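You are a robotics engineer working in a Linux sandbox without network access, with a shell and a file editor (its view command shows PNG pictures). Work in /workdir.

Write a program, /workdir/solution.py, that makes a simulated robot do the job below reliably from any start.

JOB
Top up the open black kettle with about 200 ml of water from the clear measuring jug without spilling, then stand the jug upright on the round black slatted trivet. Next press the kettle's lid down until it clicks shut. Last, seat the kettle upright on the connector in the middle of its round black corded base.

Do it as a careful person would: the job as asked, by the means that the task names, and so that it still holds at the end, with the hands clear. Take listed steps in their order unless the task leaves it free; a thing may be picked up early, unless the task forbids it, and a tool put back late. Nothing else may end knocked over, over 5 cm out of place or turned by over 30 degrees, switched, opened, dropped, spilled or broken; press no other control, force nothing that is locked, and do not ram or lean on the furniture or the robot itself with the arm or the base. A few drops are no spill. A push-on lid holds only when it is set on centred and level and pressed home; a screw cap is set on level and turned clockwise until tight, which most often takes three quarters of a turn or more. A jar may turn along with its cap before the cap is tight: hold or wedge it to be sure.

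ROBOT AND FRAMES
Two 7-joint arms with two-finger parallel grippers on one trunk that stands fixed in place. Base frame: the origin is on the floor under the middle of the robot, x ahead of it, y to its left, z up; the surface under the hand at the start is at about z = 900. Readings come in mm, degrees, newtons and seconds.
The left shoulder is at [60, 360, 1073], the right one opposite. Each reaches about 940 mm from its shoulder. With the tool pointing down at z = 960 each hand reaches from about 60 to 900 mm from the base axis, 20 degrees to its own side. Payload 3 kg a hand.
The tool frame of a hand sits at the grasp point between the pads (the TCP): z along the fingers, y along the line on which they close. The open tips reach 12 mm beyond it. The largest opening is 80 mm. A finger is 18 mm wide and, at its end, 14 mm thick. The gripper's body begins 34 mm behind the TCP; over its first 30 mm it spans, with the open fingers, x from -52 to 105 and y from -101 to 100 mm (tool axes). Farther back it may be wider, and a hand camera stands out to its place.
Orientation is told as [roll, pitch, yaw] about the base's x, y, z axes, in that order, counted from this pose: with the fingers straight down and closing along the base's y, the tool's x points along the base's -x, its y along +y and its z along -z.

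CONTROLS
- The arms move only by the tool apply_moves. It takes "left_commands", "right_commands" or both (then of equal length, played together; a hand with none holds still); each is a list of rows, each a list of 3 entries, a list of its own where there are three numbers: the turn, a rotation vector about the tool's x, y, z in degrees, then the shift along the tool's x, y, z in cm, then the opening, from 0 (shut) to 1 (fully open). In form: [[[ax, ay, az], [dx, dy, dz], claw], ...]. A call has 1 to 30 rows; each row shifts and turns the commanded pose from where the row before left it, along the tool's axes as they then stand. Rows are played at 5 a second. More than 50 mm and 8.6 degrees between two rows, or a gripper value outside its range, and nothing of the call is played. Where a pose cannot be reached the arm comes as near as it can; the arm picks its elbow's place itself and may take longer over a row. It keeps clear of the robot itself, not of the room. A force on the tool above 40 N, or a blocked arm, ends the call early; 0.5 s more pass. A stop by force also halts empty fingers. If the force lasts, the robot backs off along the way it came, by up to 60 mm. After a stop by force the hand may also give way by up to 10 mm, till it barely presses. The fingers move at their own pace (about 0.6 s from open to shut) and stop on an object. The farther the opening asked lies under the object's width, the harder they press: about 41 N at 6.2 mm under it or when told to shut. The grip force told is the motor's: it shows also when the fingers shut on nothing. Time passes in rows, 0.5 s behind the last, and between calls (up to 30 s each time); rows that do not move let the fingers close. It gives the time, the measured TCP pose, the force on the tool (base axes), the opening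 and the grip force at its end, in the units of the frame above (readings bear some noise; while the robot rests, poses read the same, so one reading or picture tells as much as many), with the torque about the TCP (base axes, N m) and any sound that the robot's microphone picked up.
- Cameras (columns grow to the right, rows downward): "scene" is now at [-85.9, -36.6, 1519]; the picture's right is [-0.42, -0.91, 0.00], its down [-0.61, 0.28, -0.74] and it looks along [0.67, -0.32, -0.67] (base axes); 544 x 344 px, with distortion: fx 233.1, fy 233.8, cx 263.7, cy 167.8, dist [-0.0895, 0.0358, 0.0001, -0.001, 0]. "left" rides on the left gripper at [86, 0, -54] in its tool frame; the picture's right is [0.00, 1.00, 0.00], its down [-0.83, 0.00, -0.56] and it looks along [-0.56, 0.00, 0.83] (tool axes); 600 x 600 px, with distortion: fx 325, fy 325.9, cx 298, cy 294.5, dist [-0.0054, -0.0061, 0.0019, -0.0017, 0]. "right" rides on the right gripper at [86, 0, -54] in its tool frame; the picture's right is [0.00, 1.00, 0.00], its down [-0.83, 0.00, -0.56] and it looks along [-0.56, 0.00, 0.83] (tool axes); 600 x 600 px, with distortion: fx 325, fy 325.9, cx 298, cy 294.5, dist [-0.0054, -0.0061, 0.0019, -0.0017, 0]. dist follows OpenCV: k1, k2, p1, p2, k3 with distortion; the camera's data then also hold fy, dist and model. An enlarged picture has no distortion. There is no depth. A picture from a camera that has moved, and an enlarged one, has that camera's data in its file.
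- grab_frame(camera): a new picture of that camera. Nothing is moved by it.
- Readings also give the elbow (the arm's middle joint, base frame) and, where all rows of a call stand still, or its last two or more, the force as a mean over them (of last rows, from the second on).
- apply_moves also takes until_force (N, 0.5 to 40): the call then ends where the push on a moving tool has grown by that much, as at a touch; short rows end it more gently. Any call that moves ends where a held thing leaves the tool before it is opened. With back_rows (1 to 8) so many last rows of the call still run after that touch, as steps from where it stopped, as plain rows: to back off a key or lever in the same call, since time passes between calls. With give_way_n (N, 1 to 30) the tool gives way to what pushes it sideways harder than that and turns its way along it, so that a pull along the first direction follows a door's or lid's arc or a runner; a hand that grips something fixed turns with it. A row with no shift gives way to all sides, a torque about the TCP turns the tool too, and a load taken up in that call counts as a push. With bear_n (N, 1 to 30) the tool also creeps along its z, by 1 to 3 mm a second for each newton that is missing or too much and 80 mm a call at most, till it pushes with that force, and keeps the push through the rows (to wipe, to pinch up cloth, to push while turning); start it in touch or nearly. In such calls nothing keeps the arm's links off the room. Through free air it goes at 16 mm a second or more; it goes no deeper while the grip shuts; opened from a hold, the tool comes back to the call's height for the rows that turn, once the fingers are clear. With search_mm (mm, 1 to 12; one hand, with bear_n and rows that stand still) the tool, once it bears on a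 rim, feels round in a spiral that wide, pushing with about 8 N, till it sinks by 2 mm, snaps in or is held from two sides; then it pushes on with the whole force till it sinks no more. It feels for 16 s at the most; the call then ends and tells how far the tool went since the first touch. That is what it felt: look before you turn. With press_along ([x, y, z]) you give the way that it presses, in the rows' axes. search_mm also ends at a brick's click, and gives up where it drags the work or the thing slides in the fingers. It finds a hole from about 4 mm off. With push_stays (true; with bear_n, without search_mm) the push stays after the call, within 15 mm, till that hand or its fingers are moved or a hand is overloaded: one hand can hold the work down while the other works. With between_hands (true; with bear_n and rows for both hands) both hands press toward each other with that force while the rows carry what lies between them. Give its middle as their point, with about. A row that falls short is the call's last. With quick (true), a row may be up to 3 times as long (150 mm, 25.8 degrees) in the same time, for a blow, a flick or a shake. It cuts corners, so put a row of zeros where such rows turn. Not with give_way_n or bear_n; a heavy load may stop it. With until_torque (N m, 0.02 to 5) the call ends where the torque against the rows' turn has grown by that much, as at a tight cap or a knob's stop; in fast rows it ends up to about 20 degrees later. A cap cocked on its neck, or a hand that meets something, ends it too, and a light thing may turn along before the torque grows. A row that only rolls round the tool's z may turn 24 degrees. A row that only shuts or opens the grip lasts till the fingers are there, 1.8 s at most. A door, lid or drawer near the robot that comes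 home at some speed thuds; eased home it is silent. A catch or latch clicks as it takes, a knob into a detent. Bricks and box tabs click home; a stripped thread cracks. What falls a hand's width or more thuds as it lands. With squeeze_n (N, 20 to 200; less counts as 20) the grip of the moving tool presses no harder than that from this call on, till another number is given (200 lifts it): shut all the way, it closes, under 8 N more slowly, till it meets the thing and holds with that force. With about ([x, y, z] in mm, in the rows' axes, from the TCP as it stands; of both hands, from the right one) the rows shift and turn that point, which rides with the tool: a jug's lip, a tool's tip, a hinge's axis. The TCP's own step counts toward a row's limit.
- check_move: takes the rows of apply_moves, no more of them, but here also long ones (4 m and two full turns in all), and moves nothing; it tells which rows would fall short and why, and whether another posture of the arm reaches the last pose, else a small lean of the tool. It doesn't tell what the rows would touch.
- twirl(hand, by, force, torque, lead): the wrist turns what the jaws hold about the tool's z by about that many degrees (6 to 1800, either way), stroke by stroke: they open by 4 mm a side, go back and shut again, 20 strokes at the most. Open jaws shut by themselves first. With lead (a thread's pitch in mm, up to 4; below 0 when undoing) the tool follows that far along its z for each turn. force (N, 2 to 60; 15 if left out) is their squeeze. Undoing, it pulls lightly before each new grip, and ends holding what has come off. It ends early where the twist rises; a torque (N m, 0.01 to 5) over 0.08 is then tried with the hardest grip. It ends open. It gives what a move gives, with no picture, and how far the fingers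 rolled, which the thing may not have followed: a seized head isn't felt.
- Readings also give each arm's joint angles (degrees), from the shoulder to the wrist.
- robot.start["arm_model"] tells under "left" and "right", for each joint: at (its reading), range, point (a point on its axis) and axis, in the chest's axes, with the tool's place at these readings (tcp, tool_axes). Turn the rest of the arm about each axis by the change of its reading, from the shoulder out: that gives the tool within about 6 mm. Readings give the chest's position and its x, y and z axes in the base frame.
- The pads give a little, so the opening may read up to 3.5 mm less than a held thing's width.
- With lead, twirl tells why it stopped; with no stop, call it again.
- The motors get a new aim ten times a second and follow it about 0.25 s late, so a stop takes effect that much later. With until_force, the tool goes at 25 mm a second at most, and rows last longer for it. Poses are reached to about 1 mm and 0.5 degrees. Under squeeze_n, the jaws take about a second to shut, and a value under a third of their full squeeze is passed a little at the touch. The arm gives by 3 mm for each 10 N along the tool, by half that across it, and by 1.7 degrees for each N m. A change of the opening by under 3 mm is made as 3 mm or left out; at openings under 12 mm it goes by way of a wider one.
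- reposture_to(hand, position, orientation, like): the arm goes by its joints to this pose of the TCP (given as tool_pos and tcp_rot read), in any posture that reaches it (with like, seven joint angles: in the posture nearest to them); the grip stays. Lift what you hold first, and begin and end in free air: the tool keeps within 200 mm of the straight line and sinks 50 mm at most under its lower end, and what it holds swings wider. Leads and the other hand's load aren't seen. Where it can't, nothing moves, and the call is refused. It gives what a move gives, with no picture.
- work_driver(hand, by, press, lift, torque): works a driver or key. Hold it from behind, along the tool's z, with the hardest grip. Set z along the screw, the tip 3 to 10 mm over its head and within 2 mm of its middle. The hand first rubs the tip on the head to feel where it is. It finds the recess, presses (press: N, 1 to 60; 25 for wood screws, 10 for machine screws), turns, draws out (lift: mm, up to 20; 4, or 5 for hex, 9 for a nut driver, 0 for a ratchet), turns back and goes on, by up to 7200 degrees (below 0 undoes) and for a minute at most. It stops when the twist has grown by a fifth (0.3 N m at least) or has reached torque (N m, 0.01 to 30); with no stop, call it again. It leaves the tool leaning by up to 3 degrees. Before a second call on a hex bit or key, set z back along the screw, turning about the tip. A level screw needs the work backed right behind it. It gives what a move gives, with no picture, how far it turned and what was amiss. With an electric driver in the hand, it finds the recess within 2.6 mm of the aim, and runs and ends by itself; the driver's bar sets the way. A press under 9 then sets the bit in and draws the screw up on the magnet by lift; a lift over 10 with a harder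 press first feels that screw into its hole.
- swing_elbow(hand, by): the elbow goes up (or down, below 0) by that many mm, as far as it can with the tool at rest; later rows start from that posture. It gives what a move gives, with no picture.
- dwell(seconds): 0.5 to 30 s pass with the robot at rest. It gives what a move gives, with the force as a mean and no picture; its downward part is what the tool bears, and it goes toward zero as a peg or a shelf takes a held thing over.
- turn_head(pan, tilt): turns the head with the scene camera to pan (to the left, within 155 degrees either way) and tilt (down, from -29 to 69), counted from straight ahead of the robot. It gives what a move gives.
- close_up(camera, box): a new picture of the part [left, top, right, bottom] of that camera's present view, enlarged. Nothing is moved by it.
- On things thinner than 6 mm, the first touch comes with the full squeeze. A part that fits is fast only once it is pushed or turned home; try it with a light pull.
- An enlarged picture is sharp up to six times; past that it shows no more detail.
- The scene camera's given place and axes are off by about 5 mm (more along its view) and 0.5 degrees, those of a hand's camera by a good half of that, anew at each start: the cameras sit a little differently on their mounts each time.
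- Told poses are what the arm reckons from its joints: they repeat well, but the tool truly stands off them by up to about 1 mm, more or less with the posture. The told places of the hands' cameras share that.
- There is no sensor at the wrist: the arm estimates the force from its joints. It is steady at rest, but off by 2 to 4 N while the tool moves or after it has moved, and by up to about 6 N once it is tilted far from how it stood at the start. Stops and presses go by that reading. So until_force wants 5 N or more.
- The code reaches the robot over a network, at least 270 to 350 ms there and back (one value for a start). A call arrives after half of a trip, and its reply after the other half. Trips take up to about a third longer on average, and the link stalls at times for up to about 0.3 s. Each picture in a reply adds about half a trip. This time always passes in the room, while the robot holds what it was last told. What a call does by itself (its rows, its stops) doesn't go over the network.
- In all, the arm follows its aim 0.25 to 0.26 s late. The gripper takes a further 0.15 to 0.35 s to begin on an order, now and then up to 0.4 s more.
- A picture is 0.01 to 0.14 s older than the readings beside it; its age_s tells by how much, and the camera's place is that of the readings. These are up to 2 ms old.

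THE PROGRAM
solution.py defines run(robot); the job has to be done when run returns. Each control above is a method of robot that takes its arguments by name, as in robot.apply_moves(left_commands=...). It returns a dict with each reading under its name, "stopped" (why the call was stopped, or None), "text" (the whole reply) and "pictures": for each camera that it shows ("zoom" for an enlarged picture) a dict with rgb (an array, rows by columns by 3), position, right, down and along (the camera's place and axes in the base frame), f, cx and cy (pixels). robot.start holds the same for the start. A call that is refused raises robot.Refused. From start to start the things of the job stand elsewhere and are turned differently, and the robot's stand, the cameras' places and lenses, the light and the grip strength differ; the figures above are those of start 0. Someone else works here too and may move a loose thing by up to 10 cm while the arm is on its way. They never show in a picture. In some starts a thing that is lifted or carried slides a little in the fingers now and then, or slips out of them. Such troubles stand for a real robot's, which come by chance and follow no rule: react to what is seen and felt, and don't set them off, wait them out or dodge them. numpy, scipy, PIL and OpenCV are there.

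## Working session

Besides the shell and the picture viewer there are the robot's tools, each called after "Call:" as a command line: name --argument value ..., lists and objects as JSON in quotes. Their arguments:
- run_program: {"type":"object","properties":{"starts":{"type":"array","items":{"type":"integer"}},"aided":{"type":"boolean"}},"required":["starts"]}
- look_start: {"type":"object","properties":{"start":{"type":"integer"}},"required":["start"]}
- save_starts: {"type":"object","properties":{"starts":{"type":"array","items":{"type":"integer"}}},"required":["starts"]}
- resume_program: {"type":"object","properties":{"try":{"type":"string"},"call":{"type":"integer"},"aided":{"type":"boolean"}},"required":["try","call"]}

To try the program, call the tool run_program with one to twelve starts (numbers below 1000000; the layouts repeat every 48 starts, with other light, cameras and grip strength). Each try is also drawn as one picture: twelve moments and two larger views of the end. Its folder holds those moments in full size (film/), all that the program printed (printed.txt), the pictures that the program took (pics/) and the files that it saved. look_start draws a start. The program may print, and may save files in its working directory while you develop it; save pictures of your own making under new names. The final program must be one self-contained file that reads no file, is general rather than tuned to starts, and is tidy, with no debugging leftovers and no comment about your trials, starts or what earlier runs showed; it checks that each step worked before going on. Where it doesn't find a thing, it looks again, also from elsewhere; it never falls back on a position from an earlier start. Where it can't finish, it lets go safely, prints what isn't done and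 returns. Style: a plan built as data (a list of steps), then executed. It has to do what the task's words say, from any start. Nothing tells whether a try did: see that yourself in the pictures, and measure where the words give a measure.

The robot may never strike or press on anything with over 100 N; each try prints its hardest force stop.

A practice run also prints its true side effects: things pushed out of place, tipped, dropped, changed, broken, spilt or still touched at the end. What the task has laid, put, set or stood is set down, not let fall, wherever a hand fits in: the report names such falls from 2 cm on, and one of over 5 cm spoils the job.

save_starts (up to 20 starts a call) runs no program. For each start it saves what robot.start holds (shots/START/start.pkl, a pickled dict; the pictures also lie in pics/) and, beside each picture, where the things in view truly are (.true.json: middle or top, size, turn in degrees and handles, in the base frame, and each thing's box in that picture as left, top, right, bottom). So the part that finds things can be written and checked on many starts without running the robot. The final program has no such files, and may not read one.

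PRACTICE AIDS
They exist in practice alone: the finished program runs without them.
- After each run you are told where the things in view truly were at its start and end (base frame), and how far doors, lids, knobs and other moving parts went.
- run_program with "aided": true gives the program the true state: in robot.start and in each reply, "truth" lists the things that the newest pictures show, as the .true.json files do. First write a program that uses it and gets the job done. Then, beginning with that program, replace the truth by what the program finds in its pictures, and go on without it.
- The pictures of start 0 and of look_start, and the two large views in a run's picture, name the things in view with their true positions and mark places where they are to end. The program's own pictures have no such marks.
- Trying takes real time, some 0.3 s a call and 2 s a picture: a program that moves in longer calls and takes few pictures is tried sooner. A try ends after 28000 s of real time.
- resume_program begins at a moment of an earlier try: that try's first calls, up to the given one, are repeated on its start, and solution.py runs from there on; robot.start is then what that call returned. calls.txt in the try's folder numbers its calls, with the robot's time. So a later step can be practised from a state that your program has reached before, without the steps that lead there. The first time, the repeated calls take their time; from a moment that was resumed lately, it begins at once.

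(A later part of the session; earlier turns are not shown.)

```bash
mkdir -p /workdir/dev && cd /workdir && cat > dev/base.py <<'E'
import math, time, pickle
import numpy as np, cv2
from scipy.spatial.transform import Rotation as Rot
R0=np.diag([-1.,1.,-1.])
def rot_of(rpy): return Rot.from_euler('xyz',rpy,degrees=True).as_matrix()@R0
def rpy_of(R): return Rot.from_matrix(R@R0).as_euler('xyz',degrees=True)
def pose(p,R):
    T=np.eye(4);T[:3,:3]=R;T[:3,3]=p;return T
def unit(v): v=np.asarray(v,float); return v/np.linalg.norm(v)
def hd(a): return np.array([math.cos(math.radians(a)),math.sin(math.radians(a)),0.])
def Rax(ax,deg): return Rot.from_rotvec(unit(ax)*math.radians(deg)).as_matrix()
class Bot:
    def __init__(s,robot):
        s.r=robot;s.last=robot.start;s.n=0;s.claw={'left':1.,'right':1.};s.log=[]
        s.cmd={h:s.tool(h) for h in('left','right')}
    def tool(s,h): return pose(s.last[h+'_tool_pos'],rot_of(s.last[h+'_tcp_rot']))
    def call(s,name,show=False,**k):
        t=time.time();r=getattr(s.r,name)(**k)
        if 'left_tool_pos' in r: s.last=r
        if show: print(name,'%.1fs'%(time.time()-t),list(r.get('pictures',{})),r['text'])
        return r
    def rows(s,A,B,claw,mm=40,deg=7):
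        n=max(1,int(math.ceil(max(np.linalg.norm(B[:3,3]-A[:3,3])/mm,np.degrees(Rot.from_matrix(A[:3,:3].T@B[:3,:3]).magnitude())/deg))))
        rv=Rot.from_matrix(A[:3,:3].T@B[:3,:3]).as_rotvec();P=A;out=[]
        for i in range(1,n+1):
            Q=pose(A[:3,3]+(B[:3,3]-A[:3,3])*i/n,A[:3,:3]@Rot.from_rotvec(rv*i/n).as_matrix())
            D=np.linalg.inv(P)@Q;P=Q
            out.append([np.degrees(Rot.from_matrix(D[:3,:3]).as_rotvec()).tolist(),(D[:3,3]/10).tolist(),float(claw)])
        return out
    def go(s,h,T,mm=40,deg=7,show=False,**k):
        rows=s.rows(s.cmd[h],T,s.claw[h],mm,deg)
        for i in range(0,len(rows),30):
            r=s.call('apply_moves',show=show,**{h+'_commands':rows[i:i+30]},**k)
            if r['stopped']: print('stopped',r['stopped']);break
        s.cmd[h]=T if not r['stopped'] else s.tool(h)
        e=np.linalg.inv(T)@s.tool(h)
        print(h,'at',s.last[h+'_tool_pos'],'err',e[:3,3].round(1),np.degrees(Rot.from_matrix(e[:3,:3]).as_rotvec()).round(1),'q',s.last[h+'_joint angles'],'F',s.last[h+'_ft_force'],s.last[h+'_ft_torque'],'w',s.last[h+'_grip_width'],s.last[h+'_grasp_force'],'t',s.last['t'])
        return r
    def grip(s,h,c,**k):
        s.claw[h]=c
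        r=s.call('apply_moves',**{h+'_commands':[[[0,0,0],[0,0,0],c]]*3},**k)
        print('grip',r[h+'_grip_width'],r[h+'_grasp_force'],r[h+'_ft_force']);return r
    def repo(s,h,T,like=None,show=False):
        k={} if like is None else {'like':[float(x) for x in like]}
        try: r=s.call('reposture_to',show=show,hand=h,position=T[:3,3].tolist(),orientation=rpy_of(T[:3,:3]).tolist(),**k)
        except s.r.Refused as e: print('refused',e);return None
        s.cmd[h]=T;print('repo',h,r[h+'_tool_pos'],r[h+'_joint angles']);return r
def cam_pose(eye,target,up=(0,0,1),flip=False):
    """tool pose that puts the hand camera at eye looking at target; flip False: camera below/behind"""
    a=unit(np.subtract(target,eye));r=unit(np.cross(a,up))
    if not flip: r=-r
    d=np.cross(a,r);C=np.c_[r,d,a]
    Ct=np.array([[0,1,0],[-.8275,0,-.5615],[-.5615,0,.8275]]).T
    R=C@Ct.T;R=Rot.from_matrix(R).as_matrix()
    return pose(np.array(eye)-R@[86,0,-54],R)
def things(r): return {t['name']:t for t in r['truth']} if isinstance(r['truth'],list) else r['truth']
E
cat > dev/e1.py <<'E'
def run(robot):
    b=Bot(robot);print(robot.start['truth']);print([a for a in dir(robot) if not a.startswith('_')])
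    T=things(robot.start)
    jug=T['measuring jug'];ket=T['kettle']
    jc=np.array(jug['centre']);kc=np.array(ket['centre'])
    P=b.tool('right');P[2,3]-=20
    b.go('right',P,show=True)
    r=b.call('grab_frame',show=True,camera='right');print(r.keys())
    r=b.call('check_move',show=True,right_commands=[[[0,0,0],[-60,0,0],1]]);print({k:v for k,v in r.items() if k!='pictures'})
    out=[]
    def look(h,eye,tg,up=(0,0,1),flip=False):
        t=time.time()
        if b.repo(h,cam_pose(eye,tg,up,flip)) is None: return
        t1=time.time()
        r=b.call('grab_frame',camera=h);out.append((r['pictures'][h],r.get('truth')));print('times',t1-t,time.time()-t1)
    look('right',jc+[0,0,300],jc,up=(1,0,0))
    look('right',jc+[-150,0,250],jc)
    look('right',jc+[0,-200,220],jc,flip=True)
    look('right',jc+[0,-240,120],jc,flip=True)
    look('right',jc+[0,-200,300],jc,flip=True)
    look('right',jc+[0,-100,400],jc,up=(1,0,0))
    look('left',kc+[0,0,400],kc,up=(1,0,0))
    look('left',kc+[-200,0,330],kc)
    look('left',kc+[-100,250,300],kc,flip=True)
    pickle.dump(out,open('views.pkl','wb'))
E
cat dev/base.py dev/e1.py > solution.py
```

```text
(no output)
```

Call:
run_program --starts '[1]' --aided true

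```text
start 1: the program ran to its end; ended at 25 s after 21 calls; force stops 0; side effects: none; picture: runs/005_start1/film.png
truly, at the start (base frame, mm): measuring jug middle [404.0, -275.0, 972.0], turned -38.0 degrees; kettle middle [468.0, 178.0, 998.0], turned -111.0 degrees; trivet top [730.0, -194.0, 918.0], turned -109.0 degrees; kettle lid middle [460.0, 157.0, 1156.0], turned to 81.8 degrees (shut 0.0, open 82.0); kettle base top [737.0, 219.0, 917.0], turned -59.0 degrees; tap spout middle [712.0, 640.0, 1172.0], turned to 0.0 degrees (shut 0.0, open 60.0)
truly, at the end (base frame, mm): measuring jug middle [404.0, -275.0, 972.0], turned -38.0 degrees; kettle middle [468.0, 178.0, 998.0], turned -111.0 degrees; trivet top [730.0, -194.0, 918.0], turned -109.0 degrees; kettle lid middle [460.0, 157.0, 1156.0], turned to 81.8 degrees (shut 0.0, open 82.0); kettle base top [737.0, 219.0, 917.0], turned -59.0 degrees; kettle switch middle [369.0, 191.0, 922.0], turned to 0.0 degrees (shut 0.0, open 14.0); hob power key middle [574.0, -390.0, 905.0], slid to -0.0 (shut 0.0, open 2.0); minus key middle [574.0, -435.0, 905.0], slid to -0.0 (shut 0.0, open 2.0); tap spout middle [712.0, 640.0, 1172.0], turned to 0.0 degrees (shut 0.0, open 60.0); slotted turner middle [433.0, -570.0, 916.0], turned 0.0 degrees; left zone key middle [574.0, -540.0, 905.0], slid to -0.0 (shut 0.0, open 2.0)
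truly, parts that move: kettle lid turns from 0 (shut) to 82 (open) degrees: 81.8 at the start, 81.8 to 81.8 on the way, 81.8 at the end; tap spout turns from 0 (shut) to 60 (open) degrees: 0 at the start, 0 to 0 on the way, 0 at the end; hob power key slides from 0 (shut) to 2 (open) mm: -0 at the start, -0 to -0 on the way, -0 at the end; minus key slides from 0 (shut) to 2 (open) mm: -0 at the start, -0 to -0 on the way, -0 at the end; plus key slides from 0 (shut) to 2 (open) mm: -0 at the start, -0 to -0 on the way, -0 at the end; left zone key slides from 0 (shut) to 2 (open) mm: -0 at the start, -0 to -0 on the way, -0 at the end; right zone key slides from 0 (shut) to 2 (open) mm: -0 at the start, -0 to -0 on the way, -0 at the end; top pan drawer unit pan drawer slides from 0 (shut) to 635 (open) mm: 0 at the start, 0 to 0 on the way, 0 at the end
s stretched; short by 448.0 mm and 0.0 degrees; no clear posture reaches the last pose from here)
{'stopped': None, 'text': 'right hand would fall short: row 1 (row 1: the arm is stretched; short by 448.0 mm and 0.0 degrees; no clear posture reaches the last pose from here)', 'right hand would fall short': 'row 1 (row 1: the arm is stretched; short by 448.0 mm and 0.0 degrees; no clear posture reaches the last pose from here)', 'truth': [{'name': 'measuring jug', 'centre': [404.0, -275.0, 972.0], 'size': [173.0, 120.0, 145.0], 'yaw': -38.0, 'tilt': 0, 'foot_top_z': [900.0, 1045.0], 'handles': [[467.0, -325.0, 980.0]]}, {'name': 'kettle', 'centre': [468.0, 178.0, 998.0], 'size': [219.0, 156.0, 196.0], 'yaw': -111.0, 'tilt': 0, 'foot_top_z': [900.0, 1096.0], 'handles': [[433.0, 91.0, 1013.0]]}, {'name': 'trivet', 'top': [730.0, -194.0, 918.0], 'size': [122.0, 122.0], 'yaw': -109.0}, {'name': 'kettle lid', 'centre': [460.0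, 157.0, 1156.0], 'handles': [[452.0, 138.0, 1176.0]], 'moves': 'turns', 'axis': [0.93, -0.36, 0.0], 'pivot': [457.0, 150.0, 1099.0], 'now': 81.8, 'shut_open': [0.0, 82.0]}, {'name': 'kettle base', 'top': [737.0, 219.0, 917.0], 'size': [20.0, 20.0], 'yaw': -59.0}, {'name': 'tap spout', 'centre': [712.0, 640.0, 1172.0], 'handles': [[600.0, 640.0, 1136.0]], 'moves': 'turns', 'axis': [0.0, 0.0, 1.0], 'pivot': [790.0, 640.0, 992.0], 'now': 0.0, 'shut_open': [0.0, 60.0]}]}
repo right [444.9, -275.6, 1179.0] [6.9, -7.2, 2.2, 109.0, 5.7, 112.0, 9.6]
times 1.6835167407989502 1.510188102722168
repo right [336.7, -275.4, 1163.4] [11.6, -47.9, 3.6, 145.7, 3.3, 85.4, 13.4]
times 2.1892290115356445 1.9354238510131836
repo right [404.3, -442.7, 1095.8] [-33.2, -6.4, -9.1, 136.3, 49.5, 109.9, 37.7]
times 2.4401841163635254 1.7491037845611572
repo right [403.7, -449.9, 1014.3] [-46.0, 16.1, 1.2, 133.2, 52.8, 118.0, 24.6]
times 1.7366070747375488 1.471409559249878
repo right [403.7, -457.0, 1172.8] [-38.7, -14.1, -4.3, 129.7, 46.9, 113.3, 46.5]
times 2.112184762954712 1.40858793258667
repo right [444.7, -352.1, 1281.4] [4.0, -5.7, -8.3, 92.8, 10.5, 128.0, -4.6]
times 2.114508867263794 1.4021985530853271
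repo left [508.7, 178.3, 1304.8] [15.8, 15.1, 1.0, 62.2, 12.7, 134.7, 23.2]
times 2.1421873569488525 1.4659640789031982
repo left [350.4, 177.7, 1269.2] [18.2, -35.8, 8.7, 122.3, 6.3, 95.9, 25.8]
times 3.022493600845337 1.8840692043304443
repo left [379.5, 398.9, 1201.2] [-6.0, -45.6, -31.2, 153.5, 54.3, 83.9, 70.2]
times 2.504753589630127 1.5363967418670654
```

```bash
cd /workdir; ls runs/005_start1 runs/005_start1/pics; cut -c1-900 runs/005_start1/printed.txt | head -40; cat runs/005_start1/calls.txt | cut -c1-200; python3 - <<'E'
import pickle,cv2,numpy as np
V=pickle.load(open('/workdir/runs/005_start1/views.pkl','rb'))
ims=[v[0]['rgb'] for v in V]
cv2.imwrite('/workdir/v/a.png',np.vstack([np.hstack(ims[0:3]),np.hstack(ims[3:6]),np.hstack(ims[6:9])])[...,::-1])
E
```

```text
runs/005_start1:
calls.txt
film
film.png
pics
printed.txt
solution.py
views.pkl

runs/005_start1/pics:
000_left.json
000_left.png
000_right.json
000_right.png
000_scene.json
000_scene.png
002_right.json
002_right.png
005_right.json
005_right.png
008_right.json
008_right.png
010_right.json
010_right.png
012_right.json
012_right.png
015_right.json
015_right.png
017_right.json
017_right.png
020_left.json
020_left.png
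023_left.json
023_left.png
025_left.json
025_left.png
[{'name': 'measuring jug', 'centre': [404.0, -275.0, 972.0], 'size': [173.0, 120.0, 145.0], 'yaw': -38.0, 'tilt': 0, 'foot_top_z': [900.0, 1045.0], 'handles': [[467.0, -325.0, 980.0]]}, {'name': 'kettle', 'centre': [468.0, 178.0, 998.0], 'size': [219.0, 156.0, 196.0], 'yaw': -111.0, 'tilt': 0, 'foot_top_z': [900.0, 1096.0], 'handles': [[433.0, 91.0, 1013.0]]}, {'name': 'trivet', 'top': [730.0, -194.0, 918.0], 'size': [122.0, 122.0], 'yaw': -109.0}, {'name': 'kettle lid', 'centre': [460.0, 157.0, 1156.0], 'handles': [[452.0, 138.0, 1176.0]], 'moves': 'turns', 'axis': [0.93, -0.36, 0.0], 'pivot': [457.0, 150.0, 1099.0], 'now': 81.8, 'shut_open': [0.0, 82.0]}, {'name': 'kettle base', 'top': [737.0, 219.0, 917.0], 'size': [20.0, 20.0], 'yaw': -59.0}, {'name': 'tap spout', 'centre': [712.0, 640.0, 1172.0], 'handles': [[600.0, 640.0, 1136.0]], 'moves': 'turns', 'axis': [0.0, 0.0, 1.0], 'pivot'
['Refused', 'start']
apply_moves 0.8s [] t: 0.9
left_tool_pos: [454.8, 367.0, 1404.7]
left_tcp_rot: [0.0, 0.0, 0.0]
left_ft_force: [-0.4, -0.6, -0.1]
left_ft_torque: [0.05, -0.05, -0.01]
left_grip_width: 80.0
left_grasp_force: 0.0
left_joint angles: [1.8, -18.7, -2.0, 88.0, -0.7, 110.7, -0.3]
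left_elbow: [37.0, 363.8, 1399.0]
right_tool_pos: [474.2, -100.9, 1348.9]
right_tcp_rot: [0.0, 0.1, -0.1]
right_ft_force: [-0.7, -0.5, 1.0]
right_ft_torque: [0.19, -0.07, 0.01]
right_grip_width: 80.0
right_grasp_force: 0.0
right_joint angles: [25.9, -7.4, 5.5, 85.6, 0.7, 101.8, 31.5]
right_elbow: [93.0, -335.3, 1397.1]
right joints allow a turn about the tool's z of: [90.0, -240.0]
chest position: [-0.1, -0.1, 1073.0]
chest axes: [[1.0, 0.0, 0.0001], [0.0, 1.0, 0.0], [-0.0001, 0.0, 1.0]]
head pan, tilt: [-8.7, 47.4]
right at [474.2, -100.9, 1348.9] err [ 0.   0.6 -0.2] [-0.   0.1  0. ] q [25.9, -7.4, 5.5, 85.6, 0.7, 101.8, 31.5] F [-0.7, -0.5, 1.0] [0.19, -0.07, 0.01] w 80.0 0.0 t 0.9
grab_frame 1.5s ['right'] taken
dict_keys(['stopped', 'text', 'taken', 'truth', 'pictures'])
check_move 0.8s [] right hand would fall short: row 1 (row 1: the arm is stretched; short by 448.0 mm and 0.0 degrees; no clear posture reaches the last pose from here)
{'stopped': None, 'text': 'right hand would fall short: row 1 (row 1: the arm is stretched; short by 448.0 mm and 0.0 degrees; no clear posture reaches the last pose from here)', 'right hand would fall short': 'row 1 (row 1: the arm is stretched; short by 448.0 mm and 0.0 degrees; no clear posture reaches the last pose from here)', 'truth': [{'name': 'measuring jug', 'centre': [404.0, -275.0, 972.0], 'size': [173.0, 120.0, 145.0], 'yaw': -38.0, 'tilt': 0, 'foot_top_z': [900.0, 1045.0], 'handles': [[467.0, -325.0, 980.0]]}, {'name': 'kettle', 'centre': [468.0, 178.0, 998.0], 'size': [219.0, 156.0, 196.0], 'yaw': -111.0, 'tilt': 0, 'foot_top_z': [900.0, 1096.0], 'handles': [[433.0, 91.0, 1013.0]]}, {'name': 'trivet', 'top': [730.0, -194.0, 918.0], 'size': [122.0, 122.0], 'yaw': -109.0}, {'name': 'kettle lid', 'centre': [460.0, 157.0, 1156.0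], 'handles': [[452.0, 138.0, 1176.0]], 'moves': '
repo right [444.9, -275.6, 1179.0] [6.9, -7.2, 2.2, 109.0, 5.7, 112.0, 9.6]
times 1.6835167407989502 1.510188102722168
repo right [336.7, -275.4, 1163.4] [11.6, -47.9, 3.6, 145.7, 3.3, 85.4, 13.4]
times 2.1892290115356445 1.9354238510131836
repo right [404.3, -442.7, 1095.8] [-33.2, -6.4, -9.1, 136.3, 49.5, 109.9, 37.7]
times 2.4401841163635254 1.7491037845611572
repo right [403.7, -449.9, 1014.3] [-46.0, 16.1, 1.2, 133.2, 52.8, 118.0, 24.6]
times 1.7366070747375488 1.471409559249878
repo right [403.7, -457.0, 1172.8] [-38.7, -14.1, -4.3, 129.7, 46.9, 113.3, 46.5]
times 2.112184762954712 1.40858793258667
repo right [444.7, -352.1, 1281.4] [4.0, -5.7, -8.3, 92.8, 10.5, 128.0, -4.6]
times 2.114508867263794 1.4021985530853271
1 0.9 s apply_moves
2 1.2 s grab_frame
3 1.7 s check_move
4 3.5 s reposture_to
5 3.9 s grab_frame
6 6.2 s reposture_to
7 6.5 s grab_frame
8 9.0 s reposture_to
9 9.3 s grab_frame
10 11.1 s reposture_to
11 11.5 s grab_frame
12 13.5 s reposture_to
13 13.8 s grab_frame
14 16.2 s reposture_to
15 16.6 s grab_frame
16 18.9 s reposture_to
17 19.2 s grab_frame
18 22.1 s reposture_to
19 22.4 s grab_frame
20 24.9 s reposture_to
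21 25.2 s grab_frame
```

View /workdir/v/a.png

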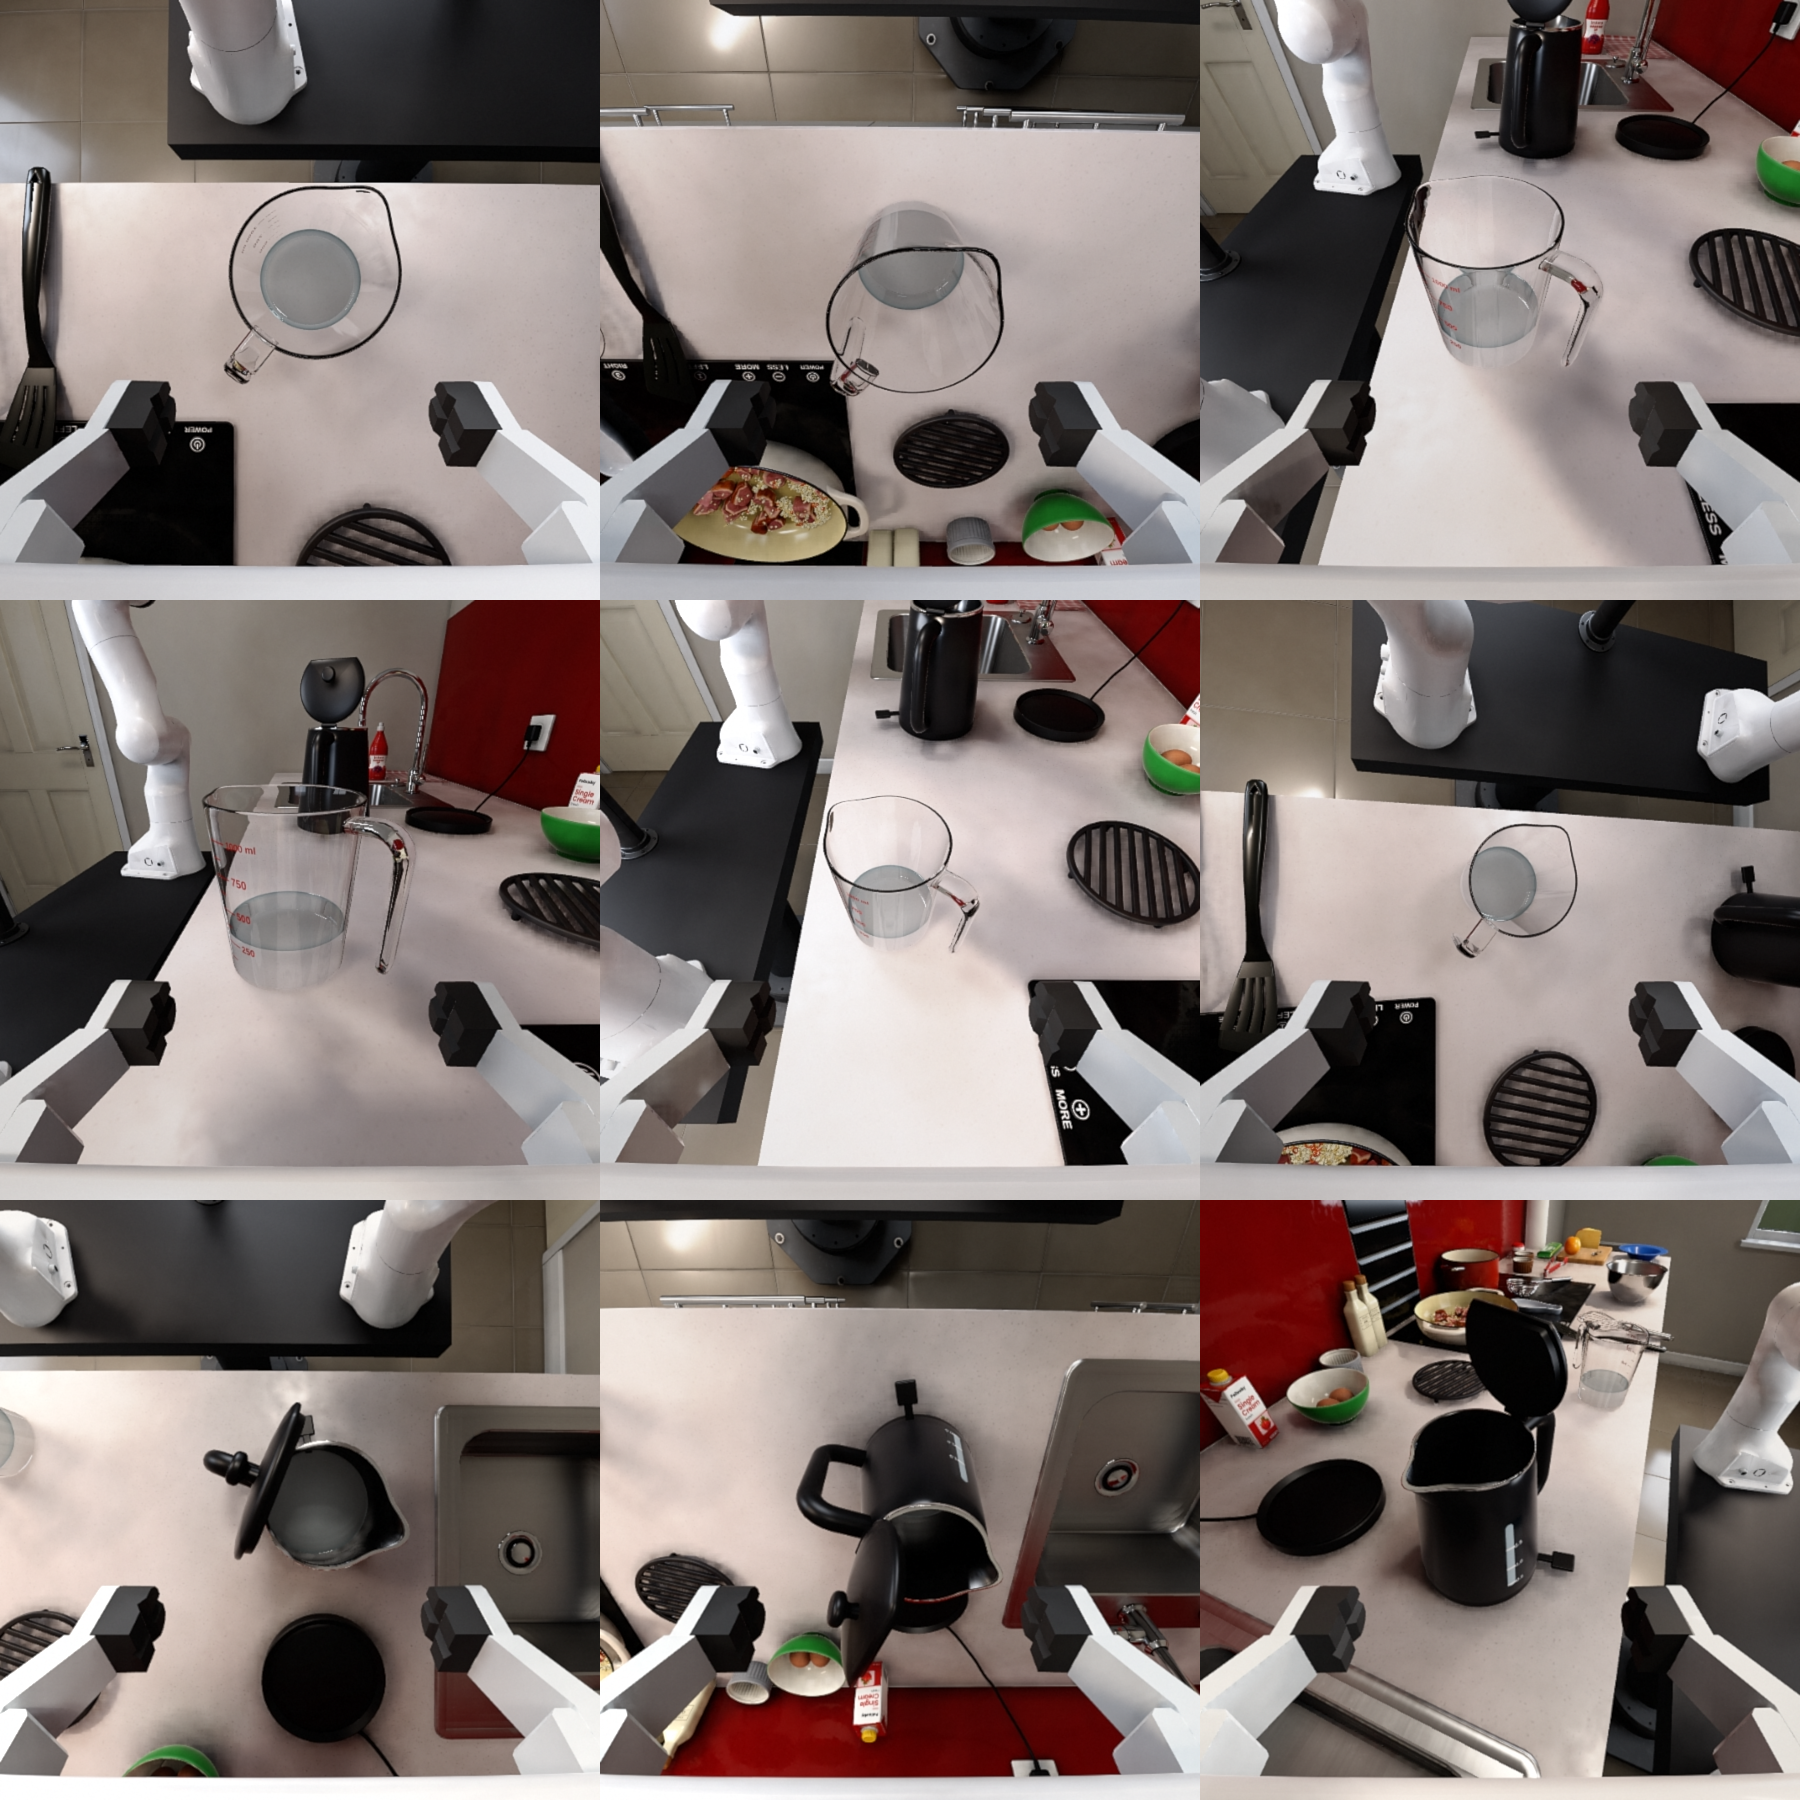

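```bash
cd /workdir && cat > dev/e2.py <<'E'
def proj(p,X):
    d=np.asarray(X,float)-p['position'];z=d@p['along']
    return np.stack([p['cx']+p['f']*(d@p['right'])/z,p['cy']+p['f']*(d@p['down'])/z],-1)
def run(robot):
    b=Bot(robot)
    T=things(robot.start)
    jug=T['measuring jug'];ket=T['kettle']
    jc=np.array(jug['centre']);kc=np.array(ket['centre'])
    out={}
    def look(name,h,eye,tg,up=(0,0,1),flip=False,half=110,via=True):
        P=cam_pose(eye,tg,up,flip);Q=P.copy();Q[2,3]=max(Q[2,3],1280)
        if via and b.repo(h,Q) is None: return
        b.go(h,P)
        r=b.call('grab_frame',camera=h);p=r['pictures'][h];out[name]=p
        c=proj(p,tg);w=p['f']*half/np.linalg.norm(np.subtract(eye,tg))
        r=b.call('close_up',camera=h,box=[int(max(0,c[0]-w)),int(max(0,c[1]-w)),int(min(599,c[0]+w)),int(min(599,c[1]+w))]);out[name+'_z']=r['pictures']['zoom']
        print({k:(v if k!='rgb' else v.shape) for k,v in out[name+'_z'].items()})
        if via: b.go(h,Q)
    look('jside','right',jc+hd(jug['yaw']-90)*270,jc,half=100)
    look('jtop','right',jc+[0,0,330],jc,up=(1,0,0),half=130,via=False)
    look('jback','right',jc+hd(jug['yaw'])*300+[0,0,160],jc,half=110,flip=True)
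    look('ktop','left',kc+[0,0,450],kc+[0,0,50],up=(1,0,0),half=150,via=False)
    bc=np.array(T['kettle base']['top'])
    look('btop','left',bc+[-60,0,350],bc,up=(1,0,0),half=110,via=False)
    look('bside','left',bc+[-60,230,150],bc,half=110)
    tc=np.array(T['trivet']['top'])
    look('ttop','right',tc+[-60,0,350],tc,up=(1,0,0),half=110)
    look('kside','left',kc+hd(ket['yaw']-90)*330+[0,0,60],kc+[0,0,60],half=175)
    pickle.dump(out,open('views.pkl','wb'))
E
cat dev/base.py dev/e2.py > solution.py
```

```text
(no output)
```

Call:
run_program --starts '[1]' --aided true

```text
start 1: the program ran to its end; ended at 30 s after 22 calls; force stops 0; side effects: none; picture: runs/006_start1/film.png
truly, at the start (base frame, mm): measuring jug middle [404.0, -275.0, 972.0], turned -38.0 degrees; kettle middle [468.0, 178.0, 998.0], turned -111.0 degrees; trivet top [730.0, -194.0, 918.0], turned -109.0 degrees; kettle lid middle [460.0, 157.0, 1156.0], turned to 81.8 degrees (shut 0.0, open 82.0); kettle base top [737.0, 219.0, 917.0], turned -59.0 degrees; tap spout middle [712.0, 640.0, 1172.0], turned to 0.0 degrees (shut 0.0, open 60.0)
truly, at the end (base frame, mm): measuring jug middle [404.0, -275.0, 972.0], turned -38.0 degrees; kettle middle [468.0, 178.0, 998.0], turned -111.0 degrees; trivet top [730.0, -194.0, 918.0], turned -109.0 degrees; kettle lid middle [460.0, 157.0, 1156.0], turned to 81.8 degrees (shut 0.0, open 82.0); kettle base top [737.0, 219.0, 917.0], turned -59.0 degrees; tap spout middle [712.0, 640.0, 1172.0], turned to 0.0 degrees (shut 0.0, open 60.0); hob power key middle [574.0, -390.0, 905.0], slid to -0.0 (shut 0.0, open 2.0); kettle base cord middle [922.0, 361.0, 964.0]; kettle base plug middle [1038.0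, 450.0, 1090.0], turned -90.0 degrees; tap lever middle [790.0, 580.0, 972.0], turned to 0.0 degrees (shut 0.0, open 40.0); kettle base middle [737.0, 219.0, 911.0], turned -109.0 degrees; minus key middle [574.0, -435.0, 905.0], slid to -0.0 (shut 0.0, open 2.0); lid middle [980.0, 130.0, 1031.0], turned -78.0 degrees; trivet middle [730.0, -194.0, 909.0], turned -109.0 degrees; slotted turner middle [433.0, -570.0, 916.0], turned 0.0 degrees
truly, parts that move: kettle lid turns from 0 (shut) to 82 (open) degrees: 81.8 at the start, 81.8 to 81.8 on the way, 81.8 at the end; tap spout turns from 0 (shut) to 60 (open) degrees: 0 at the start, 0 to 0 on the way, 0 at the end; minus key slides from 0 (shut) to 2 (open) mm: -0 at the start, -0 to -0 on the way, -0 at the end; hob power key slides from 0 (shut) to 2 (open) mm: -0 at the start, -0 to -0 on the way, -0 at the end; plus key slides from 0 (shut) to 2 (open) mm: -0 at the start, -0 to -0 on the way, -0 at the end; left zone key slides from 0 (shut) to 2 (open) mm: -0 at the start, -0 to -0 on the way, -0 at the end; kettle switch turns from 0 (shut) to 14 (open) degrees: 0 at the start, 0 to 0 on the way, 0 at the end; tap lever turns from 0 (shut) to 40 (open) degrees: 0 at the start, 0 to 0 on the way, 0 at the end
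': array([-0.7889,  0.6144, -0.0011]), 'down': array([-1.9e-03, -7.0e-04,  1.0e+00]), 'along': array([0.6144, 0.7889, 0.0018]), 'f': 804.9, 'cx': 302.7, 'cy': 420.1, 'age_s': 0.025, 'rgb': (600, 600, 3)}
right at [294.7, -414.6, 1319.5] err [-32.5   0.2 -22.4] [ 0.   0.2 -0. ] q [-83.6, -58.6, 8.1, 138.1, 60.8, 128.6, -105.7] F [2.2, -0.8, -1.2] [0.24, -0.02, 0.29] w 80.0 0.0 t 9.6
right at [444.7, -274.8, 1247.9] err [ 21.9   0.2 -32.1] [0.2 0.2 0.4] q [-107.0, -69.6, 57.1, 90.4, 34.4, 146.9, -52.4] F [-0.6, -0.6, 1.0] [-0.14, -0.18, 0.23] w 80.0 0.1 t 13.4
{'position': array([ 403.2, -274.3, 1341.7]), 'right': array([ 0.0025,  1.    , -0.0029]), 'down': array([ 1.0e+00, -2.5e-03, -6.0e-04]), 'along': array([-6.0e-04, -2.9e-03, -1.0e+00]), 'f': 758.9, 'cx': 299.1, 'cy': 299.6, 'age_s': 0.019, 'rgb': (600, 600, 3)}
refused it found no way there; nothing moved
left at [507.6, 178.1, 1355.8] err [1.5 0.1 0.1] [-0.1 -0.5 -0.3] q [11.6, 28.9, 8.9, 32.1, 14.2, 150.5, 31.4] F [-0.2, 0.1, 1.6] [0.1, -0.04, -0.13] w 80.0 0.0 t 16.8
{'position': array([ 466.5,  178.5, 1448.1]), 'right': array([-0.0046,  1.    ,  0.0018]), 'down': array([1.    , 0.0046, 0.0028]), 'along': array([ 0.0028,  0.0018, -1.    ]), 'f': 798.8, 'cx': 302.8, 'cy': 302.1, 'age_s': 0.045, 'rgb': (600, 600, 3)}
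left at [535.8, 183.8, 1331.6] err [241.3 -35.2 -54.4] [ 0.1  8.8 -0.1] q [10.8, 35.1, 10.5, 25.4, 11.4, 150.7, 29.7] F [-0.2, -1.0, 0.3] [0.07, -0.05, -0.11] w 80.0 0.2 t 19.0
{'position': array([ 491.8,  184.2, 1424.2]), 'right': array([-0.0037,  1.    , -0.0014]), 'down': array([0.9999, 0.0037, 0.0166]), 'along': array([ 0.0166, -0.0013, -0.9999]), 'f': 965.5, 'cx': 234.2, 'cy': -145.8, 'age_s': 0.043, 'rgb': (600, 600, 3)}
repo left [702.5, 351.6, 1279.9] [-28.3, 16.0, 27.2, 72.2, 16.1, 88.3, -77.4]
left at [702.6, 351.3, 1051.6] err [-0.4  0.1  0.5] [0.  0.1 0. ] q [-27.9, 16.7, 25.7, 103.9, 18.8, 57.7, -88.6] F [-0.6, 0.8, -0.2] [0.09, 0.03, -0.05] w 80.0 0.1 t 25.7
{'position': array([ 676.2,  449.5, 1067.5]), 'right': array([ 9.675e-01,  2.532e-01, -5.000e-04]), 'down': array([ 0.1358, -0.5173,  0.845 ]), 'along': array([ 0.2138, -0.8175, -0.5347]), 'f': 764.1, 'cx': 299.1, 'cy': 300.8, 'age_s': 0.022, 'rgb': (600, 600, 3)}
left at [701.9, 351.6, 1280.2] err [-0.2 -0.5 -0.1] [0.  0.3 0. ] q [-26.5, 15.7, 25.0, 72.1, 16.2, 88.6, -77.6] F [1.4, -0.8, -0.5] [0.19, 0.22, -0.18] w 80.0 0.0 t 28.8
refused it found no way there; nothing moved
refused it found no way there; nothing moved
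```

```bash
cd /workdir; head -8 runs/006_start1/printed.txt | cut -c1-300; python3 - <<'E'
import pickle,cv2,numpy as np
V=pickle.load(open('/workdir/runs/006_start1/views.pkl','rb'))
print({k:v['rgb'].shape for k,v in V.items()})
ims=[cv2.resize(V[k]['rgb'],(800,800),interpolation=cv2.INTER_CUBIC) for k in ['jside_z','jtop_z','ktop_z','bside_z']]
cv2.imwrite('/workdir/v/a.png',np.vstack([np.hstack(ims[0:2]),np.hstack(ims[2:4])])[...,::-1])
E
```

```text
repo right [295.2, -414.5, 1280.3] [-45.9, -61.1, -7.7, 147.5, 49.0, 101.9, -94.2]
right at [294.7, -414.9, 1052.0] err [-32.1  -0.  -22.4] [ 0.  -0.1 -0.1] q [-81.9, -63.2, 22.8, 173.8, 62.6, 108.0, -132.6] F [1.2, -1.1, 0.7] [0.19, 0.11, 0.17] w 80.0 0.1 t 6.3
{'position': array([ 236.8, -488.1, 1011.3]), 'right': array([-0.7889,  0.6144, -0.0011]), 'down': array([-1.9e-03, -7.0e-04,  1.0e+00]), 'along': array([0.6144, 0.7889, 0.0018]), 'f': 804.9, 'cx': 302.7, 'cy': 420.1, 'age_s': 0.025, 'rgb': (600, 600, 3)}
right at [294.7, -414.6, 1319.5] err [-32.5   0.2 -22.4] [ 0.   0.2 -0. ] q [-83.6, -58.6, 8.1, 138.1, 60.8, 128.6, -105.7] F [2.2, -0.8, -1.2] [0.24, -0.02, 0.29] w 80.0 0.0 t 9.6
right at [444.7, -274.8, 1247.9] err [ 21.9   0.2 -32.1] [0.2 0.2 0.4] q [-107.0, -69.6, 57.1, 90.4, 34.4, 146.9, -52.4] F [-0.6, -0.6, 1.0] [-0.14, -0.18, 0.23] w 80.0 0.1 t 13.4
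{'position': array([ 403.2, -274.3, 1341.7]), 'right': array([ 0.0025,  1.    , -0.0029]), 'down': array([ 1.0e+00, -2.5e-03, -6.0e-04]), 'along': array([-6.0e-04, -2.9e-03, -1.0e+00]), 'f': 758.9, 'cx': 299.1, 'cy': 299.6, 'age_s': 0.019, 'rgb': (600, 600, 3)}
refused it found no way there; nothing moved
left at [507.6, 178.1, 1355.8] err [1.5 0.1 0.1] [-0.1 -0.5 -0.3] q [11.6, 28.9, 8.9, 32.1, 14.2, 150.5, 31.4] F [-0.2, 0.1, 1.6] [0.1, -0.04, -0.13] w 80.0 0.0 t 16.8
{'jside': (600, 600, 3), 'jside_z': (600, 600, 3), 'jtop': (600, 600, 3), 'jtop_z': (600, 600, 3), 'ktop': (600, 600, 3), 'ktop_z': (600, 600, 3), 'btop': (600, 600, 3), 'btop_z': (600, 600, 3), 'bside': (600, 600, 3), 'bside_z': (600, 600, 3)}
```

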